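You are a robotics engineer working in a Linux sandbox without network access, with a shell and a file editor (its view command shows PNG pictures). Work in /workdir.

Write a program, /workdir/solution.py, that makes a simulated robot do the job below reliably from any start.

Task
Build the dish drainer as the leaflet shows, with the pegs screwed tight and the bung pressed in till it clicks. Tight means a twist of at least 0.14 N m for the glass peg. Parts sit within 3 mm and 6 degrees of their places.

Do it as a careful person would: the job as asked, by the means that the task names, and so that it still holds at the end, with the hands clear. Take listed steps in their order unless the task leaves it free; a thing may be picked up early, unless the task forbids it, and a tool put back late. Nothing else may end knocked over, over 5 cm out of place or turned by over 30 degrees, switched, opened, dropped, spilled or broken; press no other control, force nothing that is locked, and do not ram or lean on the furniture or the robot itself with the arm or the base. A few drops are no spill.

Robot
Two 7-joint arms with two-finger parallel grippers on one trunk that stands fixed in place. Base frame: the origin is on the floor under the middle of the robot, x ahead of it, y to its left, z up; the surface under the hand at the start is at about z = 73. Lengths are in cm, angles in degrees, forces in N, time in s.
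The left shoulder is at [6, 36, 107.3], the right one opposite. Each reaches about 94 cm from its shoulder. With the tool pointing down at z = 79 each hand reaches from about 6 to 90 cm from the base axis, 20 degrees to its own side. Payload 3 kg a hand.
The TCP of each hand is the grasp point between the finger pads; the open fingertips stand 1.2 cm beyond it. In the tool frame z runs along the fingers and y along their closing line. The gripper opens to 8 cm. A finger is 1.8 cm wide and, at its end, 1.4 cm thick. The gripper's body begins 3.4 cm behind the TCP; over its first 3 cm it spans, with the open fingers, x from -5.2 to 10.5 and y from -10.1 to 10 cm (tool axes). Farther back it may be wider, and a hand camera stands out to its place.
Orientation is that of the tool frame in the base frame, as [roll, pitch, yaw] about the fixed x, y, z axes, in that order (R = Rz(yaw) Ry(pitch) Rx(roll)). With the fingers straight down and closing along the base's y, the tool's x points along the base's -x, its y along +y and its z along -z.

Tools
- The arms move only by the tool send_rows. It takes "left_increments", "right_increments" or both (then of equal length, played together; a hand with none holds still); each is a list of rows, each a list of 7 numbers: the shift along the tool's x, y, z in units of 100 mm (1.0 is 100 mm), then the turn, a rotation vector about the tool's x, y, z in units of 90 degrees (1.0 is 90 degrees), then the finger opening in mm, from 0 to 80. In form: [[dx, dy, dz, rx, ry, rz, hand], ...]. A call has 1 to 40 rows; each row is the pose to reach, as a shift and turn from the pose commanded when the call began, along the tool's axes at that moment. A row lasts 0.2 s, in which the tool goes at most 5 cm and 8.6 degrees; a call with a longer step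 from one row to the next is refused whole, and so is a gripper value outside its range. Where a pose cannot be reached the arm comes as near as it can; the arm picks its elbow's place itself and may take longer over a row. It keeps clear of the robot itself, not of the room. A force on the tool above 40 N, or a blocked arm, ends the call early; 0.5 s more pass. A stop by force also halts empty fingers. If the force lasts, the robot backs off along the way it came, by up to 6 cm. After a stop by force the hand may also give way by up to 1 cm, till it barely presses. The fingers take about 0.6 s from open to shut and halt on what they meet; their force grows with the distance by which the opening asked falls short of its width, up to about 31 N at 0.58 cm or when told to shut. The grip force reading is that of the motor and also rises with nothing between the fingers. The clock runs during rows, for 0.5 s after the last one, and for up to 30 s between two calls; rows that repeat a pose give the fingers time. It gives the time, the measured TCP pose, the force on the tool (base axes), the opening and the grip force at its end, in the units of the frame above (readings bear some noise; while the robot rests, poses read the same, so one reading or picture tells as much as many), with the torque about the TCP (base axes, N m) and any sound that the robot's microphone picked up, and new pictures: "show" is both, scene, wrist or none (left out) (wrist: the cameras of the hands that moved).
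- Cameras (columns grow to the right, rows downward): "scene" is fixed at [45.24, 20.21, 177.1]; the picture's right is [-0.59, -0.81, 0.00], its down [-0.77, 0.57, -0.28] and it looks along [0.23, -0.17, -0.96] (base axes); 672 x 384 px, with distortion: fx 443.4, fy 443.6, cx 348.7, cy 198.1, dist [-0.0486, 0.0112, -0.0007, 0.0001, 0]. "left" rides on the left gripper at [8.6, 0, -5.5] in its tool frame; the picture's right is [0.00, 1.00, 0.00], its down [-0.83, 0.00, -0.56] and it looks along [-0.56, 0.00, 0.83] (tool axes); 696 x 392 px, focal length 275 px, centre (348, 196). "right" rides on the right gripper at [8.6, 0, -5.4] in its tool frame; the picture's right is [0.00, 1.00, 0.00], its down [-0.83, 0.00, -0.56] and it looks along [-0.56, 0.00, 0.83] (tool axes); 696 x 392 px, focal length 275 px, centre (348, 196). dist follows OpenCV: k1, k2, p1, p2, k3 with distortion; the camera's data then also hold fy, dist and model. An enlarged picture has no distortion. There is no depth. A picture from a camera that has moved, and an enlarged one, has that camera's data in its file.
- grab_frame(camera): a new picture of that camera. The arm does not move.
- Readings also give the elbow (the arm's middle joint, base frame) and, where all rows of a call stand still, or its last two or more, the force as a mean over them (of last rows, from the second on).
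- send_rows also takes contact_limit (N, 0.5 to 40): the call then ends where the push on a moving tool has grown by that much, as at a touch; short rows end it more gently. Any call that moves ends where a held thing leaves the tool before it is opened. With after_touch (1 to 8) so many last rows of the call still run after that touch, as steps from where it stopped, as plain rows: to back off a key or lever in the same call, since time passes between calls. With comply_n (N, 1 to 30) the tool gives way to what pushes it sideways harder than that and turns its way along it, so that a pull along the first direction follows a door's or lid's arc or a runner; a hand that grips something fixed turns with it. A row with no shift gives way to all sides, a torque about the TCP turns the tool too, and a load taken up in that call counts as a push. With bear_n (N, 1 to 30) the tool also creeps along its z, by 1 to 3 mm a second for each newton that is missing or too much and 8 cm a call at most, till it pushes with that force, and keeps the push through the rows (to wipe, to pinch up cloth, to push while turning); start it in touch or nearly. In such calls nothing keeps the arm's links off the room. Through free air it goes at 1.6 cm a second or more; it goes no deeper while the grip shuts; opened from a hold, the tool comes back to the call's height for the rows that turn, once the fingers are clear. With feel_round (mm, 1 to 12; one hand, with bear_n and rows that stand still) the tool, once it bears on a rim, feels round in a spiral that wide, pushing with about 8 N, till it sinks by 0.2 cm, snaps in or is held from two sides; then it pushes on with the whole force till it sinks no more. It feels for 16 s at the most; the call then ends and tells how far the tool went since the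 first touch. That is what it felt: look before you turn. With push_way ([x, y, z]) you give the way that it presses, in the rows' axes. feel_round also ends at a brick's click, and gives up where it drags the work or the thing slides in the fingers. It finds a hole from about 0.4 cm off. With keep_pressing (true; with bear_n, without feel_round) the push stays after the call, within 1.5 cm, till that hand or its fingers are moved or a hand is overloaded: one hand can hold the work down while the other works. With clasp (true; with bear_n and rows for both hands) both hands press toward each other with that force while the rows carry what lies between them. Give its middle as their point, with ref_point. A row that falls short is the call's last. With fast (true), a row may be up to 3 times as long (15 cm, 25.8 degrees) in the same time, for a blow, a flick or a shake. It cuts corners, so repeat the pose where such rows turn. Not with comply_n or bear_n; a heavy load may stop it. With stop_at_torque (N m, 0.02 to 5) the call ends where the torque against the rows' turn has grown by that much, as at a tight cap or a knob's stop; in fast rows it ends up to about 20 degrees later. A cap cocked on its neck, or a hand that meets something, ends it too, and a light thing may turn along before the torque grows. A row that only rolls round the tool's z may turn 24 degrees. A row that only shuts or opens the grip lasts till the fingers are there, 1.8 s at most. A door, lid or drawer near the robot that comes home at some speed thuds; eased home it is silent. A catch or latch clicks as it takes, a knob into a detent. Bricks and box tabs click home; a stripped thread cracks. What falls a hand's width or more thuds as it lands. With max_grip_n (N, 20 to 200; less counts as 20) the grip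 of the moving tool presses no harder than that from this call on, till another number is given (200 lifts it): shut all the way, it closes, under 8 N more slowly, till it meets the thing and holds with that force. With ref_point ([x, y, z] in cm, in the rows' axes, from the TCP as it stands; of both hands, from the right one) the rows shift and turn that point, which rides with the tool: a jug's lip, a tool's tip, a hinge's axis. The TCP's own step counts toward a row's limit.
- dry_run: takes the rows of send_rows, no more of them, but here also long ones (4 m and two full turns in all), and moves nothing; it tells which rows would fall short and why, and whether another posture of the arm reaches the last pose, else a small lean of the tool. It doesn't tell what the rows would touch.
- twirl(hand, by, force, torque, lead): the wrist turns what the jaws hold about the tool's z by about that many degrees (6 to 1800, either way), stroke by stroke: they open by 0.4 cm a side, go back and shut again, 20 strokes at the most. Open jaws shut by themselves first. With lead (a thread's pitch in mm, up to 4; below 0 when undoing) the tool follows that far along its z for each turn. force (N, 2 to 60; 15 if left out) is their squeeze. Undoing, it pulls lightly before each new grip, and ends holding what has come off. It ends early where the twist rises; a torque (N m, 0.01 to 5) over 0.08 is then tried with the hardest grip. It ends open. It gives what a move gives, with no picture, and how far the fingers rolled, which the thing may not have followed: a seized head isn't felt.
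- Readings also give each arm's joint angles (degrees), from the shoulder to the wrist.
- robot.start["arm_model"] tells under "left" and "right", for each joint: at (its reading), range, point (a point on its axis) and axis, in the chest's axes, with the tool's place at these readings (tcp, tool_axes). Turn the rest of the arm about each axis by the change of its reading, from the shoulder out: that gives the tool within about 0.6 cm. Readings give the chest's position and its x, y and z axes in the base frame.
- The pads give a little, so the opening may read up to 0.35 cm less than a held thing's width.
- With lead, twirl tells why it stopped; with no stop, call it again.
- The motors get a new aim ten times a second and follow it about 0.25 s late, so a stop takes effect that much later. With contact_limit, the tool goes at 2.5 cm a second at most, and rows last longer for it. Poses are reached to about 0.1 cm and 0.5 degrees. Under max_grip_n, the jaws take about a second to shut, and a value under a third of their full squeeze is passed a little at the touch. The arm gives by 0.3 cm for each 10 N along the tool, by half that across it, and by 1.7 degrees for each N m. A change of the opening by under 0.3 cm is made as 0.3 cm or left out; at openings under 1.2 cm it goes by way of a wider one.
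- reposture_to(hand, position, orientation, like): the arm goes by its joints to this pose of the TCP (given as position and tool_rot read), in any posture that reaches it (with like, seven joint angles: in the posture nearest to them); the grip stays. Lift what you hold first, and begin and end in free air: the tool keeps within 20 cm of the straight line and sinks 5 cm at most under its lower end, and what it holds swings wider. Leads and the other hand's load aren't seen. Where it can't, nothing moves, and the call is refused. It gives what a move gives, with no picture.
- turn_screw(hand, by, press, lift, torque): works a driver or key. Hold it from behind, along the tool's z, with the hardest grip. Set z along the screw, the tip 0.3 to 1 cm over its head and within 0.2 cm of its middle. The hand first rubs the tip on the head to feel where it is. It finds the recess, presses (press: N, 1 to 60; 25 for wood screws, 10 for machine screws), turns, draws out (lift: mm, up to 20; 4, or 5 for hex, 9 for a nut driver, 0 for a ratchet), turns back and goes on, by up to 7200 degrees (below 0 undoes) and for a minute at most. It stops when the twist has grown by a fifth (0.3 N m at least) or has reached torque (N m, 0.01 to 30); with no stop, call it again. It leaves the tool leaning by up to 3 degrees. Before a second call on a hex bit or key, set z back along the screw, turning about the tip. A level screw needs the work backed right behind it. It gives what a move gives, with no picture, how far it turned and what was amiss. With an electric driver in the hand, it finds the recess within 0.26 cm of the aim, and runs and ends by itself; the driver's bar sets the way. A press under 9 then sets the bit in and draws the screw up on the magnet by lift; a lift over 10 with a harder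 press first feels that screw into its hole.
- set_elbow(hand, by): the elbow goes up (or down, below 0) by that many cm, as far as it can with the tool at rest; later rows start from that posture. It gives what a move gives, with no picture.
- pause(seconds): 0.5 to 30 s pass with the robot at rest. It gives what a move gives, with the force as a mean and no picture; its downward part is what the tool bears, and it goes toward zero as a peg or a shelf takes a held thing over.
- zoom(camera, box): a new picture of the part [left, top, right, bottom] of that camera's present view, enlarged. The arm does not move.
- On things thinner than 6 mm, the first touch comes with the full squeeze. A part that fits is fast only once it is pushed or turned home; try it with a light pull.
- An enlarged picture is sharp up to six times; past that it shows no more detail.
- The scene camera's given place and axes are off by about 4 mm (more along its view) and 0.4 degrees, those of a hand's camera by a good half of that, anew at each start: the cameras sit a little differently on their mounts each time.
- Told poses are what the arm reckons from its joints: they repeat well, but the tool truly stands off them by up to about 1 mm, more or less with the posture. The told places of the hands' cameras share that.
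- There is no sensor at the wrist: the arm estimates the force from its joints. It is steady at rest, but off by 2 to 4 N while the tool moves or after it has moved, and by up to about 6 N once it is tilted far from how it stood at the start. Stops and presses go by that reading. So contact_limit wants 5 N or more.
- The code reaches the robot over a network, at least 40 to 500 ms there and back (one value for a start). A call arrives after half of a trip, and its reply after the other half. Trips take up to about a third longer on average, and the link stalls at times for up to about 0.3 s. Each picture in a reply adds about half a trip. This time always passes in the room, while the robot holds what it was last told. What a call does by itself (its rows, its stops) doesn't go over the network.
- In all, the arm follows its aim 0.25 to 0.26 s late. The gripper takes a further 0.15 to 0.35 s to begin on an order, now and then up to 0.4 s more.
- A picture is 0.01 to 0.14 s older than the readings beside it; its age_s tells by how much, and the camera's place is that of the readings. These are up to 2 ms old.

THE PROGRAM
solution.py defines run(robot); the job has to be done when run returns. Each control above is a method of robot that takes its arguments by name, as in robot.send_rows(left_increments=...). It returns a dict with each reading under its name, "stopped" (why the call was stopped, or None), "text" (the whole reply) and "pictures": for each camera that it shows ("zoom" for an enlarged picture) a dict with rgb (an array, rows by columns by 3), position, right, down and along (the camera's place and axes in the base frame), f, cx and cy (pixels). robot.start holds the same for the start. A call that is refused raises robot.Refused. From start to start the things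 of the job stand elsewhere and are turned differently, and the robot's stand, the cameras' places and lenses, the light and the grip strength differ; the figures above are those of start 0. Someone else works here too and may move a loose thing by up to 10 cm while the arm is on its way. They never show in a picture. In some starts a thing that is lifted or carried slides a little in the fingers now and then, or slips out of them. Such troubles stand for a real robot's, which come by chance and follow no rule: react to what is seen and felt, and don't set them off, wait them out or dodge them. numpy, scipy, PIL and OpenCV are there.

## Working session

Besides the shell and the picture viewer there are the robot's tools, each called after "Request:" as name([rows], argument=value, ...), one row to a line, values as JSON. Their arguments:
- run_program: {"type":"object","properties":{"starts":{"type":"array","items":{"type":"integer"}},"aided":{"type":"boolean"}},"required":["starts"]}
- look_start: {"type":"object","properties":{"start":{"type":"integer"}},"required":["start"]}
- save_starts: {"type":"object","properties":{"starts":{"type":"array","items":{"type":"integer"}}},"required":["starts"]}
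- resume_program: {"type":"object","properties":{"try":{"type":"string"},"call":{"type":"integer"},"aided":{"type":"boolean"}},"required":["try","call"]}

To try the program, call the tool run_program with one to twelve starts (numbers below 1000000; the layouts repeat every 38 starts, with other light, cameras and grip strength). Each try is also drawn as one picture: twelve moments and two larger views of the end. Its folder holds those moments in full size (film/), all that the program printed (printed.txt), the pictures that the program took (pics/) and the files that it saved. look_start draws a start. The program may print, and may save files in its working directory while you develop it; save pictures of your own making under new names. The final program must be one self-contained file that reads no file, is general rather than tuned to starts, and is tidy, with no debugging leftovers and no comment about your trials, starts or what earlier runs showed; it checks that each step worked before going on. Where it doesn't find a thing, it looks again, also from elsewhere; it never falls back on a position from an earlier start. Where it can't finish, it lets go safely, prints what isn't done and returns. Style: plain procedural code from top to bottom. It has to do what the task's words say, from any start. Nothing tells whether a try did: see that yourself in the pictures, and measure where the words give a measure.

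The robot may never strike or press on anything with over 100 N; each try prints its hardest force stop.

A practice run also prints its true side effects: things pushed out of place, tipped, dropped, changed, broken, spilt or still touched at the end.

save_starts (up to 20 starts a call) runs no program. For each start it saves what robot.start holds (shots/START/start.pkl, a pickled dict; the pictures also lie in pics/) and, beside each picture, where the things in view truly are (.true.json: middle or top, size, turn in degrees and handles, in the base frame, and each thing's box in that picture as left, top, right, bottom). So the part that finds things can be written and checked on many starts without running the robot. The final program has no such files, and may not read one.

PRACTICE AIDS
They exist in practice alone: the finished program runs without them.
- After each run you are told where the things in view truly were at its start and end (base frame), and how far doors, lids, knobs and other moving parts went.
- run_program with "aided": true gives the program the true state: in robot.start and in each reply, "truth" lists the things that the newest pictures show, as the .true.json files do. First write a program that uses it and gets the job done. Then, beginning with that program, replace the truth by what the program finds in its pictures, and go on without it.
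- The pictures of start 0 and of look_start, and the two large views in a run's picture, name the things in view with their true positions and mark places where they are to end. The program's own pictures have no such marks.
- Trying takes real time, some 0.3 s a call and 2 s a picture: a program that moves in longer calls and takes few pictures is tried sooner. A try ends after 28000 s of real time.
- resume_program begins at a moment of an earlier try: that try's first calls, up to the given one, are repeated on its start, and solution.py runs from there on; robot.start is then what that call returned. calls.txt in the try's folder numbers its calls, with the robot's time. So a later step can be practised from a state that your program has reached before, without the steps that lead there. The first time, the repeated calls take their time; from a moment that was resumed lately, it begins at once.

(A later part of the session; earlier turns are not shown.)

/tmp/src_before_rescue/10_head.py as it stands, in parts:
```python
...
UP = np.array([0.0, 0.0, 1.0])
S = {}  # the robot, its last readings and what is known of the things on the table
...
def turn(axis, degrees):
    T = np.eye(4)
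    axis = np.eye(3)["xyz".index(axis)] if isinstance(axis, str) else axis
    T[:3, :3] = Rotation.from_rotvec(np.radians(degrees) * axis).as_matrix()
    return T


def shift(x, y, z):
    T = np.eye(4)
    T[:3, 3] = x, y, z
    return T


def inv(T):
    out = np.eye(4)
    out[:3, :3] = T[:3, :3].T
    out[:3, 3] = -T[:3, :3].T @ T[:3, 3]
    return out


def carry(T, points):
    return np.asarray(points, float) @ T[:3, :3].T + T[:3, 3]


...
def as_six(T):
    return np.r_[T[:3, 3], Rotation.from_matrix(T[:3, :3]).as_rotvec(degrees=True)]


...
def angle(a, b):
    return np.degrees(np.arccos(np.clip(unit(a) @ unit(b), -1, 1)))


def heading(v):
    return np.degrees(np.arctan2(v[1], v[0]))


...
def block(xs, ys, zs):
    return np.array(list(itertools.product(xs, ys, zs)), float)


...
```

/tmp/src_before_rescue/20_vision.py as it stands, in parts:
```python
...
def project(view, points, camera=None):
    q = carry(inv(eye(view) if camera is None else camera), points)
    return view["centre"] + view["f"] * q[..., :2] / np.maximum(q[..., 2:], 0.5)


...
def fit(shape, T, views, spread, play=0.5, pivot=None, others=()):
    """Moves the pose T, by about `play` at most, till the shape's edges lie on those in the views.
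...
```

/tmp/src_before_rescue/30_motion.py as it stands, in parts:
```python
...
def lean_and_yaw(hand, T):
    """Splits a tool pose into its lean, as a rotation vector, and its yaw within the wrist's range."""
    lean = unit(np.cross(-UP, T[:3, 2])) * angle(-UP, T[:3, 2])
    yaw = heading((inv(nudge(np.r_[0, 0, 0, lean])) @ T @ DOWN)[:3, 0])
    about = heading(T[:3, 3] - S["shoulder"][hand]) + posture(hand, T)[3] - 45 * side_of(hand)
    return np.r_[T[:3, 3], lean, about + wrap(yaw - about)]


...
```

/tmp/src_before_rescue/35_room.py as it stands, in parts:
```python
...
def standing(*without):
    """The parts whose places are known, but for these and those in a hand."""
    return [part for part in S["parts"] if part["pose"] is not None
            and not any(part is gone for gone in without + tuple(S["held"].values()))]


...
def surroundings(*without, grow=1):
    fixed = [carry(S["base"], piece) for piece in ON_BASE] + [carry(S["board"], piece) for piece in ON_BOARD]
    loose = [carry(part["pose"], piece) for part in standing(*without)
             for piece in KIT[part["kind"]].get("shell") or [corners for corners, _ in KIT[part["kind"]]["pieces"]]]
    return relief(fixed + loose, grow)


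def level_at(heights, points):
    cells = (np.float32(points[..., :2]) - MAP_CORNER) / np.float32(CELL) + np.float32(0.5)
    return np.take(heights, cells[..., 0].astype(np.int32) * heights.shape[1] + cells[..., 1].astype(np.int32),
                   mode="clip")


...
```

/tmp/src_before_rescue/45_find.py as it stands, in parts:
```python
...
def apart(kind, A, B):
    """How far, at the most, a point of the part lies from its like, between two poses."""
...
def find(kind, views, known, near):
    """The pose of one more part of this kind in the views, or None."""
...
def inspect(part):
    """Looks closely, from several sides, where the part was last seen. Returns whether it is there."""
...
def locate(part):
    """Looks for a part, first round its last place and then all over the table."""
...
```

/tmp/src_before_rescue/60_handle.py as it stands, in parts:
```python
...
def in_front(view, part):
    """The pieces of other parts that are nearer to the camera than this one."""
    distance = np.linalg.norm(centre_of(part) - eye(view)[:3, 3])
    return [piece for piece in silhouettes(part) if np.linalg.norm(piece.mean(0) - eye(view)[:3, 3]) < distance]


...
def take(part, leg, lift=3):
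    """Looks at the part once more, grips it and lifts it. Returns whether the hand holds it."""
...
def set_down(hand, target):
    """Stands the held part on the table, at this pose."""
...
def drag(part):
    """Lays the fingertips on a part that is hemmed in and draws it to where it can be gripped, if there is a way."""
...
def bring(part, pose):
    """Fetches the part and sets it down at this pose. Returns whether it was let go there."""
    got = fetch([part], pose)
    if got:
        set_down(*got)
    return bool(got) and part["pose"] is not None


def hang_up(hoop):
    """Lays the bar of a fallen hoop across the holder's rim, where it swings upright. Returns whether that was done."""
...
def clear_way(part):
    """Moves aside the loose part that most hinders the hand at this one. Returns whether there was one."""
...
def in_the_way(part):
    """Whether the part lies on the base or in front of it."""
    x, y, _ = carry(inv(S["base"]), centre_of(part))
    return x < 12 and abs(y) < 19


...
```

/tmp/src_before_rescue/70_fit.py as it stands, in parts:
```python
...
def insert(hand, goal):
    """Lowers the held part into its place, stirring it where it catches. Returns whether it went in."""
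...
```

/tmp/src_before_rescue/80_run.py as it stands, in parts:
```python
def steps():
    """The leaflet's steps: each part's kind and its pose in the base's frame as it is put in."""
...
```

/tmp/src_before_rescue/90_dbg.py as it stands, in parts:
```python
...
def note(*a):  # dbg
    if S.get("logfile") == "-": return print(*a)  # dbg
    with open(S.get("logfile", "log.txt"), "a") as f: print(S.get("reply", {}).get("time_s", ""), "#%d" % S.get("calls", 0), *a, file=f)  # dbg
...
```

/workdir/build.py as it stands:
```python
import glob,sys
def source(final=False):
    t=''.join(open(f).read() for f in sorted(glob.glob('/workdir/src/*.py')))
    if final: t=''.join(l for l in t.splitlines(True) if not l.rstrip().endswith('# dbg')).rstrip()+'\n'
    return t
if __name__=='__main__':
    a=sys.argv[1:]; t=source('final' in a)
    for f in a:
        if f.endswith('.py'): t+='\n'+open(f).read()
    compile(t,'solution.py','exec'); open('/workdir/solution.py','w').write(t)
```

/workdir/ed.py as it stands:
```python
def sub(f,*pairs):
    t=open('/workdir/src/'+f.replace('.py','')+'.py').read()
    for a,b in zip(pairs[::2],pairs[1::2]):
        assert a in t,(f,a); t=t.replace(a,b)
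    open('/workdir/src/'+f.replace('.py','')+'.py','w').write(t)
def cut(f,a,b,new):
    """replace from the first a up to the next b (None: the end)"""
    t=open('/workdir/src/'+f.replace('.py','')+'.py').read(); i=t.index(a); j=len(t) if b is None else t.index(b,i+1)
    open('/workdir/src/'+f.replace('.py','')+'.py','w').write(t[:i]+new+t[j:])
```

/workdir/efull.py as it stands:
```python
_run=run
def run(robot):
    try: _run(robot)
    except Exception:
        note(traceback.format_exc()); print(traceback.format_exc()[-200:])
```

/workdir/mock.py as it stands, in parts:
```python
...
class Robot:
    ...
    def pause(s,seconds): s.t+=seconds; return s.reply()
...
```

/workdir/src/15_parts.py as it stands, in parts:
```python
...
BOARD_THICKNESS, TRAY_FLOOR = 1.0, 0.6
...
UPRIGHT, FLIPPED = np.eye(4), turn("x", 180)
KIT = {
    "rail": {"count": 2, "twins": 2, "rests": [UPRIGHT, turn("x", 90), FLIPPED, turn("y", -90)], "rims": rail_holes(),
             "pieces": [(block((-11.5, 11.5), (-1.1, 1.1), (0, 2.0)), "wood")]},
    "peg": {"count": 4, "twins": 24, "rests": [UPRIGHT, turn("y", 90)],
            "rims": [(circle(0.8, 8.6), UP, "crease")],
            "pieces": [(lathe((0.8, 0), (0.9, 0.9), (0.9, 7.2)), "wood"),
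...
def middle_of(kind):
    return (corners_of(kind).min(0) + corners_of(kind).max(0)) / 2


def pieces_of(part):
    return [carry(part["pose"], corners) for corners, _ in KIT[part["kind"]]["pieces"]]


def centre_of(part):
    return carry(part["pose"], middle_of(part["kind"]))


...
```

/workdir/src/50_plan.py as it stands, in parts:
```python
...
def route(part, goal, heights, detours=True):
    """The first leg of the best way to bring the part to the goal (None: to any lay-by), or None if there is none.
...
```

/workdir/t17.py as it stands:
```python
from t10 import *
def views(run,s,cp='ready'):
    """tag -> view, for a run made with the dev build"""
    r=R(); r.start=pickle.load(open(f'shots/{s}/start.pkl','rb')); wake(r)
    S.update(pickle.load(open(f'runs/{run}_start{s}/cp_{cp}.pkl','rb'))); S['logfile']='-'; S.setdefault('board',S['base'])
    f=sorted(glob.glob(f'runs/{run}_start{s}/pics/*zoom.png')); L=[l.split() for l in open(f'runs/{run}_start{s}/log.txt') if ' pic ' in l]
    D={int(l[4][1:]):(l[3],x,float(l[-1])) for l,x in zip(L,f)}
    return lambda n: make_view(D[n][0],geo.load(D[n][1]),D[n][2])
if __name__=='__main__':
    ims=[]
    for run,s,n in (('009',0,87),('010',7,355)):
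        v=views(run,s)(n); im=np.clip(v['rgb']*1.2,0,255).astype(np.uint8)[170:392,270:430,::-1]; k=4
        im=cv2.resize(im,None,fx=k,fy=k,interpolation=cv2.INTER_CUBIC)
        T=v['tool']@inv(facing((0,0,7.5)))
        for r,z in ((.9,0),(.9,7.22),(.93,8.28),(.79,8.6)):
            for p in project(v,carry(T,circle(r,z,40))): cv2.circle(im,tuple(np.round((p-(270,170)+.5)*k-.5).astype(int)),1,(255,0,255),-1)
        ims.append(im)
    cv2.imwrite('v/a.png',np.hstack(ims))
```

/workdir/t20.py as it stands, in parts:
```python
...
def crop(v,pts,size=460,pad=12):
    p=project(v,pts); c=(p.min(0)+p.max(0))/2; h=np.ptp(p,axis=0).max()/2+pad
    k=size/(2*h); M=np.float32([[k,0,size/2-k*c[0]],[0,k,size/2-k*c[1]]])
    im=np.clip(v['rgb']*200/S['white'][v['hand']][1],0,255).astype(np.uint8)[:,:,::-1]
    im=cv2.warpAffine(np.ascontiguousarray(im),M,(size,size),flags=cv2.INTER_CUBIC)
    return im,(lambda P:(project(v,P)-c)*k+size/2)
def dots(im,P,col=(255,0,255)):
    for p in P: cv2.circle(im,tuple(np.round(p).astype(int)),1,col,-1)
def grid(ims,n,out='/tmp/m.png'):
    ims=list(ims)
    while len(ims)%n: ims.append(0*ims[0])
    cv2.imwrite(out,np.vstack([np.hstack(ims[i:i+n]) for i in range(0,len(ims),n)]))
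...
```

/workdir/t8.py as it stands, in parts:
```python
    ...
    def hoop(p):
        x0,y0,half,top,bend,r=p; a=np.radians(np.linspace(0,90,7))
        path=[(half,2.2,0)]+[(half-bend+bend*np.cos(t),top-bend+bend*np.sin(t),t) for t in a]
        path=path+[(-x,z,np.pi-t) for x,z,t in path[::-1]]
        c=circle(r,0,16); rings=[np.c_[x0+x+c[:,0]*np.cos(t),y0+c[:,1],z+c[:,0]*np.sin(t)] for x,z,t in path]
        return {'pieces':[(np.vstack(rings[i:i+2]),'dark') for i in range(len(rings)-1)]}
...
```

```bash
cd /workdir; cat t20.py | head -30; cat > t52.py <<'EOF'
from t17 import *
V=views('018',1,'s9'); spot=S['board']@shift(-25,0,-1)@turn('z',90)
H=[p for p in S['parts'] if p['kind']=='holder'][0]; H['pose']=spot
hang=spot@shift(0,0,9.25)@turn('z',90)@shift(0,0,-8.23); p={'kind':'hoop','pose':hang}
ims=[]
for n in (309,315,317,322,324,327):
    v=V(n)
    for name,oth in (('none',[]),('front',in_front(v,p)),('holder',pieces_of(H))):
        v.pop('dbg',None)
        T,q=fit(KIT['hoop'],hang,[v],(0.5,0.5,0.02,1,0.2,3),0.7,shift(*centre_of(p))@turn('z',heading(hang[:3,0])),oth)
        print(n,name,'%.2f'%q,as_six(inv(hang)@T))
        if name=='none':
            c=project(v,centre_of(p)).astype(int); im=cv2.copyMakeBorder(v['dbg'],150,150,150,150,0); ims.append(im[c[1]+20:c[1]+280,c[0]:c[0]+300])
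cv2.imwrite('/tmp/m.png',np.vstack([np.hstack(ims[:3]),np.hstack(ims[3:])]))
EOF
python3 t52.py
```

```text
from t17 import *
def crop(v,pts,size=460,pad=12):
    p=project(v,pts); c=(p.min(0)+p.max(0))/2; h=np.ptp(p,axis=0).max()/2+pad
    k=size/(2*h); M=np.float32([[k,0,size/2-k*c[0]],[0,k,size/2-k*c[1]]])
    im=np.clip(v['rgb']*200/S['white'][v['hand']][1],0,255).astype(np.uint8)[:,:,::-1]
    im=cv2.warpAffine(np.ascontiguousarray(im),M,(size,size),flags=cv2.INTER_CUBIC)
    return im,(lambda P:(project(v,P)-c)*k+size/2)
def dots(im,P,col=(255,0,255)):
    for p in P: cv2.circle(im,tuple(np.round(p).astype(int)),1,col,-1)
def grid(ims,n,out='/tmp/m.png'):
    ims=list(ims)
    while len(ims)%n: ims.append(0*ims[0])
    cv2.imwrite(out,np.vstack([np.hstack(ims[i:i+n]) for i in range(0,len(ims),n)]))
if __name__=='__main__':
    ims=[]
    for s,ns,c in ((13,(180,182,184,199,201,203),None),):
        V=views('011',s)
        print([l.split()[1] for l in open(f'runs/011_start{s}/log.txt') if ' pic ' in l and 170<int(l.split()[1][1:])<245])
        for n in ns:
            v=V(n); c=np.array([81.6,-38.3,74.1]) if n<190 else np.array([45.28,-3.87,74.1])
            im,f=crop(v,c+block((-1.2,1.2),(-1.2,1.2),(-1.1,1.1))); ims.append(im)
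    grid(ims,3)
309 none 0.45 [-0.37  0.01 -0.   -1.31  0.02  0.14]
309 front 0.45 [-0.37  0.01 -0.   -1.31  0.02  0.14]
309 holder 0.52 [-0.39 -0.04  0.   -0.61  0.05  1.86]
315 none 0.49 [-0.52 -0.    0.   -0.76  0.01  0.37]
315 front 0.49 [-0.52 -0.    0.   -0.76  0.01  0.37]
315 holder 0.73 [-0.12 -0.54 -0.   -0.34  0.   -3.62]
317 none 0.52 [ 0.08 -0.04 -0.   -0.34 -0.   -0.11]
317 front 0.52 [ 0.08 -0.04 -0.   -0.34 -0.   -0.11]
317 holder 0.47 [ 0.03  0.06  0.   -0.1  -0.    0.14]
322 none 0.64 [-0.1   0.13 -0.    0.55 -0.01  0.21]
322 front 0.64 [-0.1   0.13 -0.    0.55 -0.01  0.21]
322 holder 0.80 [-0.12  0.14 -0.    0.24 -0.01  0.52]
324 none 0.71 [-0.24 -0.1   0.   -1.14 -0.02 -0.6 ]
324 front 0.71 [-0.24 -0.1   0.   -1.14 -0.02 -0.6 ]
324 holder 0.67 [ 0.05 -0.15 -0.   -0.33  0.   -2.25]
327 none 0.77 [ 0.02  0.13 -0.   -0.    0.01  0.01]
327 front 0.77 [ 0.02  0.13 -0.   -0.    0.01  0.01]
327 holder 1.00 [ 0.02  0.13 -0.    0.09  0.01 -0.04]
```

View /tmp/m.png

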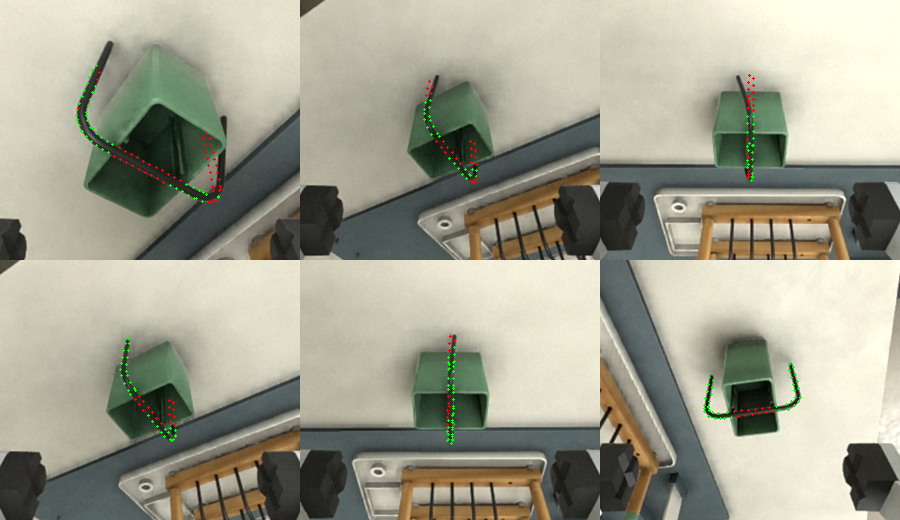

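```bash
cd /workdir; cat > /tmp/p3.py <<'EOF'
import sys
sys.path.insert(0, '/workdir')
from ed import sub, cut
cut('60_handle', 'def hang_up(hoop):', 'def clear_way', '''def hang_up(hoop, goal):
    """Lays the bar of a hoop that can't go straight to its holes across the holder's rim, where it swings upright.

    Returns whether there was a way to try that."""
    if hoop["kind"] != "hoop" or goal[2, 2] < 0.999:
        return False
    holder = next(part for part in S["parts"] if part["kind"] == "holder")
    heights = surroundings(holder, grow=45)
    spots = [S["board"] @ shift(-25, y, -BOARD_THICKNESS) @ turn("z", 90) for y in (0, 12, -12)]
    spot = min(spots, key=lambda T: round(float(level_at(heights, T[:3, 3]))))

    def on_rim(tilt):
        return spot @ shift(0, 0, 9.25) @ turn("z", 90) @ turn("x", tilt) @ shift(0, 0, -8.23)

    poses = [on_rim(way * np.clip(angle(hoop["pose"][:3, 2], UP), 5, 100)) for way in (1, -1)]
    costs = [(route(hoop, T, surroundings(hoop)) or {"cost": np.inf})["cost"] for T in poses]
    if min(costs) == np.inf:
        return False
    if (holder["pose"] is None or apart("holder", holder["pose"], spot) > 0.5) and not bring(holder, spot):
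        return False
    if bring(hoop, poses[np.argmin(costs)]):
        S["reply"] = S["robot"].pause(seconds=30)
        S["calls"] += 1  # dbg
        hoop.update(pose=on_rim(0), seen=carry(on_rim(0), middle_of("hoop")), sure=True)
    return True


''')
cut('60_handle', 'def fetch(parts, goal):', None, '''def astray(part):
    return in_the_way(part) or (part["kind"] == "hoop" and part["pose"][2, 2] < 0.99)


def fetch(parts, goal):
    """Gets one of these like parts into a hand that can bring it to the goal.

    Returns the hand and the part's pose to be, or None."""
    missing = set()
    for _ in range(14):
        for k, part in enumerate(parts):
            if part["pose"] is not None and not part["sure"]:
                inspect(part)
            if part["pose"] is None and k not in missing and not locate(part):
                missing.add(k)
        loose = [part for part in parts if part["pose"] is not None]
        loose.sort(key=lambda p: (not astray(p), (route(p, goal, surroundings(p), False) or {"cost": 99})["cost"]))
        for part in loose:
            leg = route(part, goal, surroundings(part))
            if leg or (astray(part) and hang_up(part, goal)) or (in_the_way(part) and drag(part)):
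                break
        else:
            if not any(clear_way(part) or hang_up(part, goal) or drag(part) for part in loose):
                return None
        if leg:
            note("leg", part["kind"], leg["hand"], "%.1f" % leg["cost"], leg["last"], lean_and_yaw(leg["hand"], leg["take"]), lean_and_yaw(leg["hand"], leg["leave"]))  # dbg
        if leg and take(part, leg):
            if leg["last"]:
                return leg["hand"], leg["leave"] @ inv(leg["grip"])
            set_down(leg["hand"], leg["leave"] @ inv(leg["grip"]))
    return None
''')
sub('60_handle', '''    if quality < 0.5:
        part["pose"] = None
        return False
    moved''', '''    if quality < (0.35 if kind == "hoop" else 0.5):
        part["pose"] = None
        return False
    moved''')
EOF
python3 /tmp/p3.py; python3 build.py >/dev/null
cat > t53.py <<'EOF'
from t20 import *
import json
ims=[]
for s,cp,ns,c in ((7,None,(326,332),(61.8,30.6,76.4)),(11,None,(523,530),(66.1,23.9,78.1)),(6,None,(343,349),(66.8,15.2,76.5)),(16,None,(270,276),(79.4,-5.1,75.1)),(18,None,(247,253),(66.1,2.1,74.8)),(14,None,(288,295),(74.9,4.4,74.8))):
    V=views('018',s)
    for n in ns:
        im,f=crop(V(n),np.array(c)+block((-6,6),(-6,6),(0,)),300); dots(im,f(np.array([c]))); ims.append(im)
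grid(ims,4)
EOF
python3 t53.py
```

```text
(no output)
```

View /tmp/m.png

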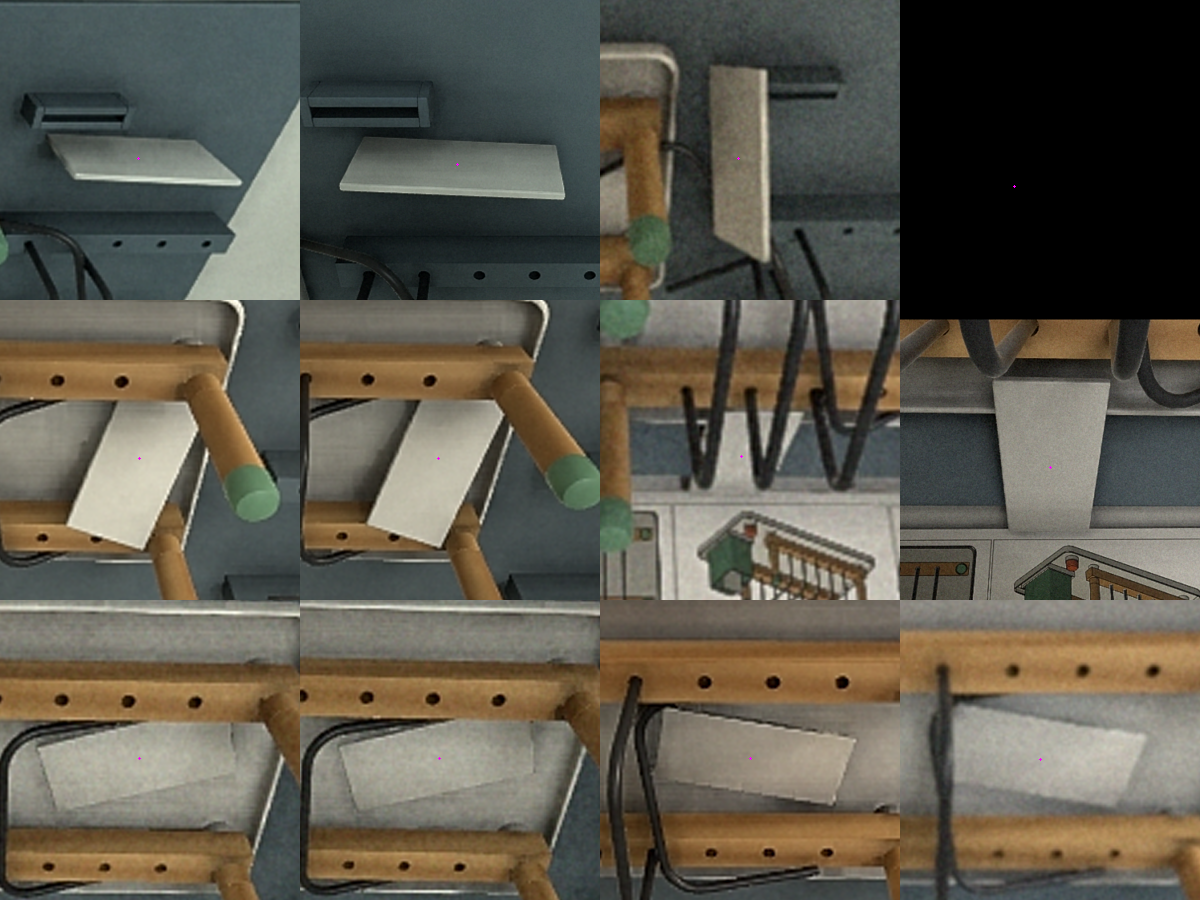

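```bash
cd /workdir; python3 - <<'EOF'
from ed import sub
sub('15_parts', '''"divider": {"count": 1, "twins": 2, "rests": [UPRIGHT, turn("x", 90)],''', '''"divider": {"count": 1, "twins": 2, "rests": [UPRIGHT, turn("x", 90), turn("y", 90)],''')
EOF
python3 build.py > /dev/null; cat > t54.py <<'EOF'
from t20 import *
for s,ns,c in ((7,(324,326,328),(61.8,30.6,76.4)),(11,(521,523,525),(66.1,23.9,78.1)),(16,(268,270,272),(79.4,-5.1,75.1))):
    V=views('018',s,'s12'); pics=[int(l.split()[1][1:]) for l in open(f'runs/018_start{s}/log.txt') if ' pic ' in l]
    ns=[n for n in pics if n<=ns[-1]][-3:]
    p=[p for p in S['parts'] if p['kind']=='divider'][0]; p['pose']=None; S['verbose']=0
    t0=time.time(); p['pose']=find('divider',[V(n) for n in ns],standing(),(c[0],c[1],30)); print(s,c,time.time()-t0)
    if p['pose'] is not None:
        print(p['pose'][:3,:3]); goal=S['base']@steps()[13][1]
        for k in range(4):
            leg=route(p,goal,surroundings(p))
            if not leg: print('no route'); break
            print(leg['hand'],leg['cost'],leg['span'],lean_and_yaw(leg['hand'],leg['take']),lean_and_yaw(leg['hand'],leg['leave']))
            if leg['last']: break
            p['pose']=leg['leave']@inv(leg['grip'])
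EOF
python3 t54.py
```

```text
find divider 1.83 [61.85 30.66 76.45] [0.05 1.   0.  ] yaw 5.4
7 (61.8, 30.6, 76.4) 3.8879590034484863
[[ 0.   -1.    0.05]
 [ 0.    0.05  1.  ]
 [-1.   -0.    0.  ]]
left 24.6605992117573 [0.4 2.  0. ] [ 62.09  35.51  78.1  -59.93   2.88   0.    87.25] [ 68.96  -6.22  85.09 -30.     0.2    0.   -90.38]
find divider 1.62 [66.22 23.91 78.04] [-0.91 -0.07 -0.4 ] yaw -44.6
11 (66.1, 23.9, 78.1) 3.343940496444702
[[ 0.4  -0.1  -0.91]
 [-0.39 -0.92 -0.07]
 [-0.83  0.39 -0.4 ]]
no route
find divider 1.14 [82.35 -5.11 74.39] [ 0.96 -0.06 -0.29] yaw 88.0
16 (79.4, -5.1, 75.1) 3.5577809810638428
[[ 0.03  0.29  0.96]
 [ 1.    0.06 -0.06]
 [-0.08  0.95 -0.29]]
no route
```

```bash
cd /workdir; grep -n "pause\|def " mock.py | head -20; (time FALL=1 python3 mock.py 3 efull.py) 2>&1 | tail -5; grep -E "leg |STEP|drag|Error|Trace" /tmp/mock/log.txt | sed -E 's/ +/ /g' | cut -c1-130 | tail -22
```

```text
16:    def __init__(s):
21:    def reply(s,stopped=None,**k):
26:    def send_rows(s,left_increments=None,right_increments=None,**o):
56:    def zoom(s,camera,box):
60:    def twirl(s,**k): s.t+=50; s.w[k['hand']]=2.6; s.held.pop(k['hand'],0); return s.reply('torque asked')
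61:    def set_elbow(s,**k): return s.reply()
62:    def pause(s,seconds): s.t+=seconds; return s.reply()
64:def fit(shape,T,views,*a,**k):
66:def find(kind,views,known=(),near=None):
sim 733 s, calls 360, cpu 42 s strained rows: 1

real	0m43.056s
user	0m42.483s
sys	0m0.732s
330.1 #138 leg peg right 8.5 False [ 61.84 -24.99 81.5 -1.94 7.24 0. 15. ] [46.53 -7.48 80.5 -3.75 6.5 0. 30. ]
346.6 #150 leg peg left 4.0 True [ 46.5 -7.5 80.5 -0. -0. 0. -45. ] [ 61. 22.3 85.5 -0. -0. 0. -15. ]
416.7 #166 STEP 5 peg
416.7 #166 leg holder left 6.4 True [ 61.9 41.6 82.43 -0. -0. 0. -89. ] [ 41.5 8.5 81.4 -0. 0. 0. -90. ]
434.4 #178 leg hoop right 21.6 True [48.19 30.31 74.39 -0. -0. 0. 30. ] [40. 8.5 83.35 -0. -0. 0. -0. ]
488.5 #195 leg hoop right 4.6 True [41.5 8.5 82.55 -0. -0. 0. -0. ] [66.5 5.6 84.73 0. -0. 0. -0. ]
515.7 #214 STEP 6 hoop
515.7 #214 leg hoop left 4.2 True [74.5 36.5 82.93 -0. -0. 0. 0. ] [66.5 8.8 84.73 -0. -0. 0. -0. ]
541.1 #232 STEP 7 hoop
541.1 #232 leg hoop left 4.2 True [74.5 39.7 82.93 0. -0. 0. -0. ] [66.5 12. 84.73 0. -0. 0. 0. ]
566.3 #250 STEP 8 hoop
566.3 #250 leg hoop left 4.2 True [74.5 42.9 82.93 0. -0. 0. 0. ] [66.5 15.2 84.73 0. -0. 0. 0. ]
591.7 #268 STEP 9 hoop
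591.7 #268 leg hoop left 5.2 True [74.5 33.3 82.93 -0. -0. 0. -0. ] [66.5 18.4 84.73 -0. -0. 0. -0. ]
616.3 #286 STEP 10 hoop
625.8 #293 leg bung right 9.3 True [ 77.4 -23.6 76.35 -0. -0. 0. -29. ] [ 60.7 -3.7 77.12 -0. -0. 0. -60. ]
648.3 #308 STEP 11 bung
648.3 #308 leg holder right 5.4 True [41.5 8.5 81.4 0. -0. 0. 90. ] [69.32 -3.48 83. 0. -0. 0. -0. ]
675.2 #325 STEP 12 holder
675.2 #325 leg divider left 35.1 False [ 64. 36.5 75.3 -0. 0. 0. -20. ] [ 54.9 -11.5 75.3 0. 0. -0. -180. ]
701.2 #340 leg divider left 20.0 True [ 49.78 -11.5 74.62 0. -45. 0. -180. ] [ 68.9 -3.48 85.32 -0. -45. 0. -0. ]
728.5 #356 STEP 13 divider
```

```bash
cd /workdir; python3 build.py efull.py
```

```text
(no output)
```

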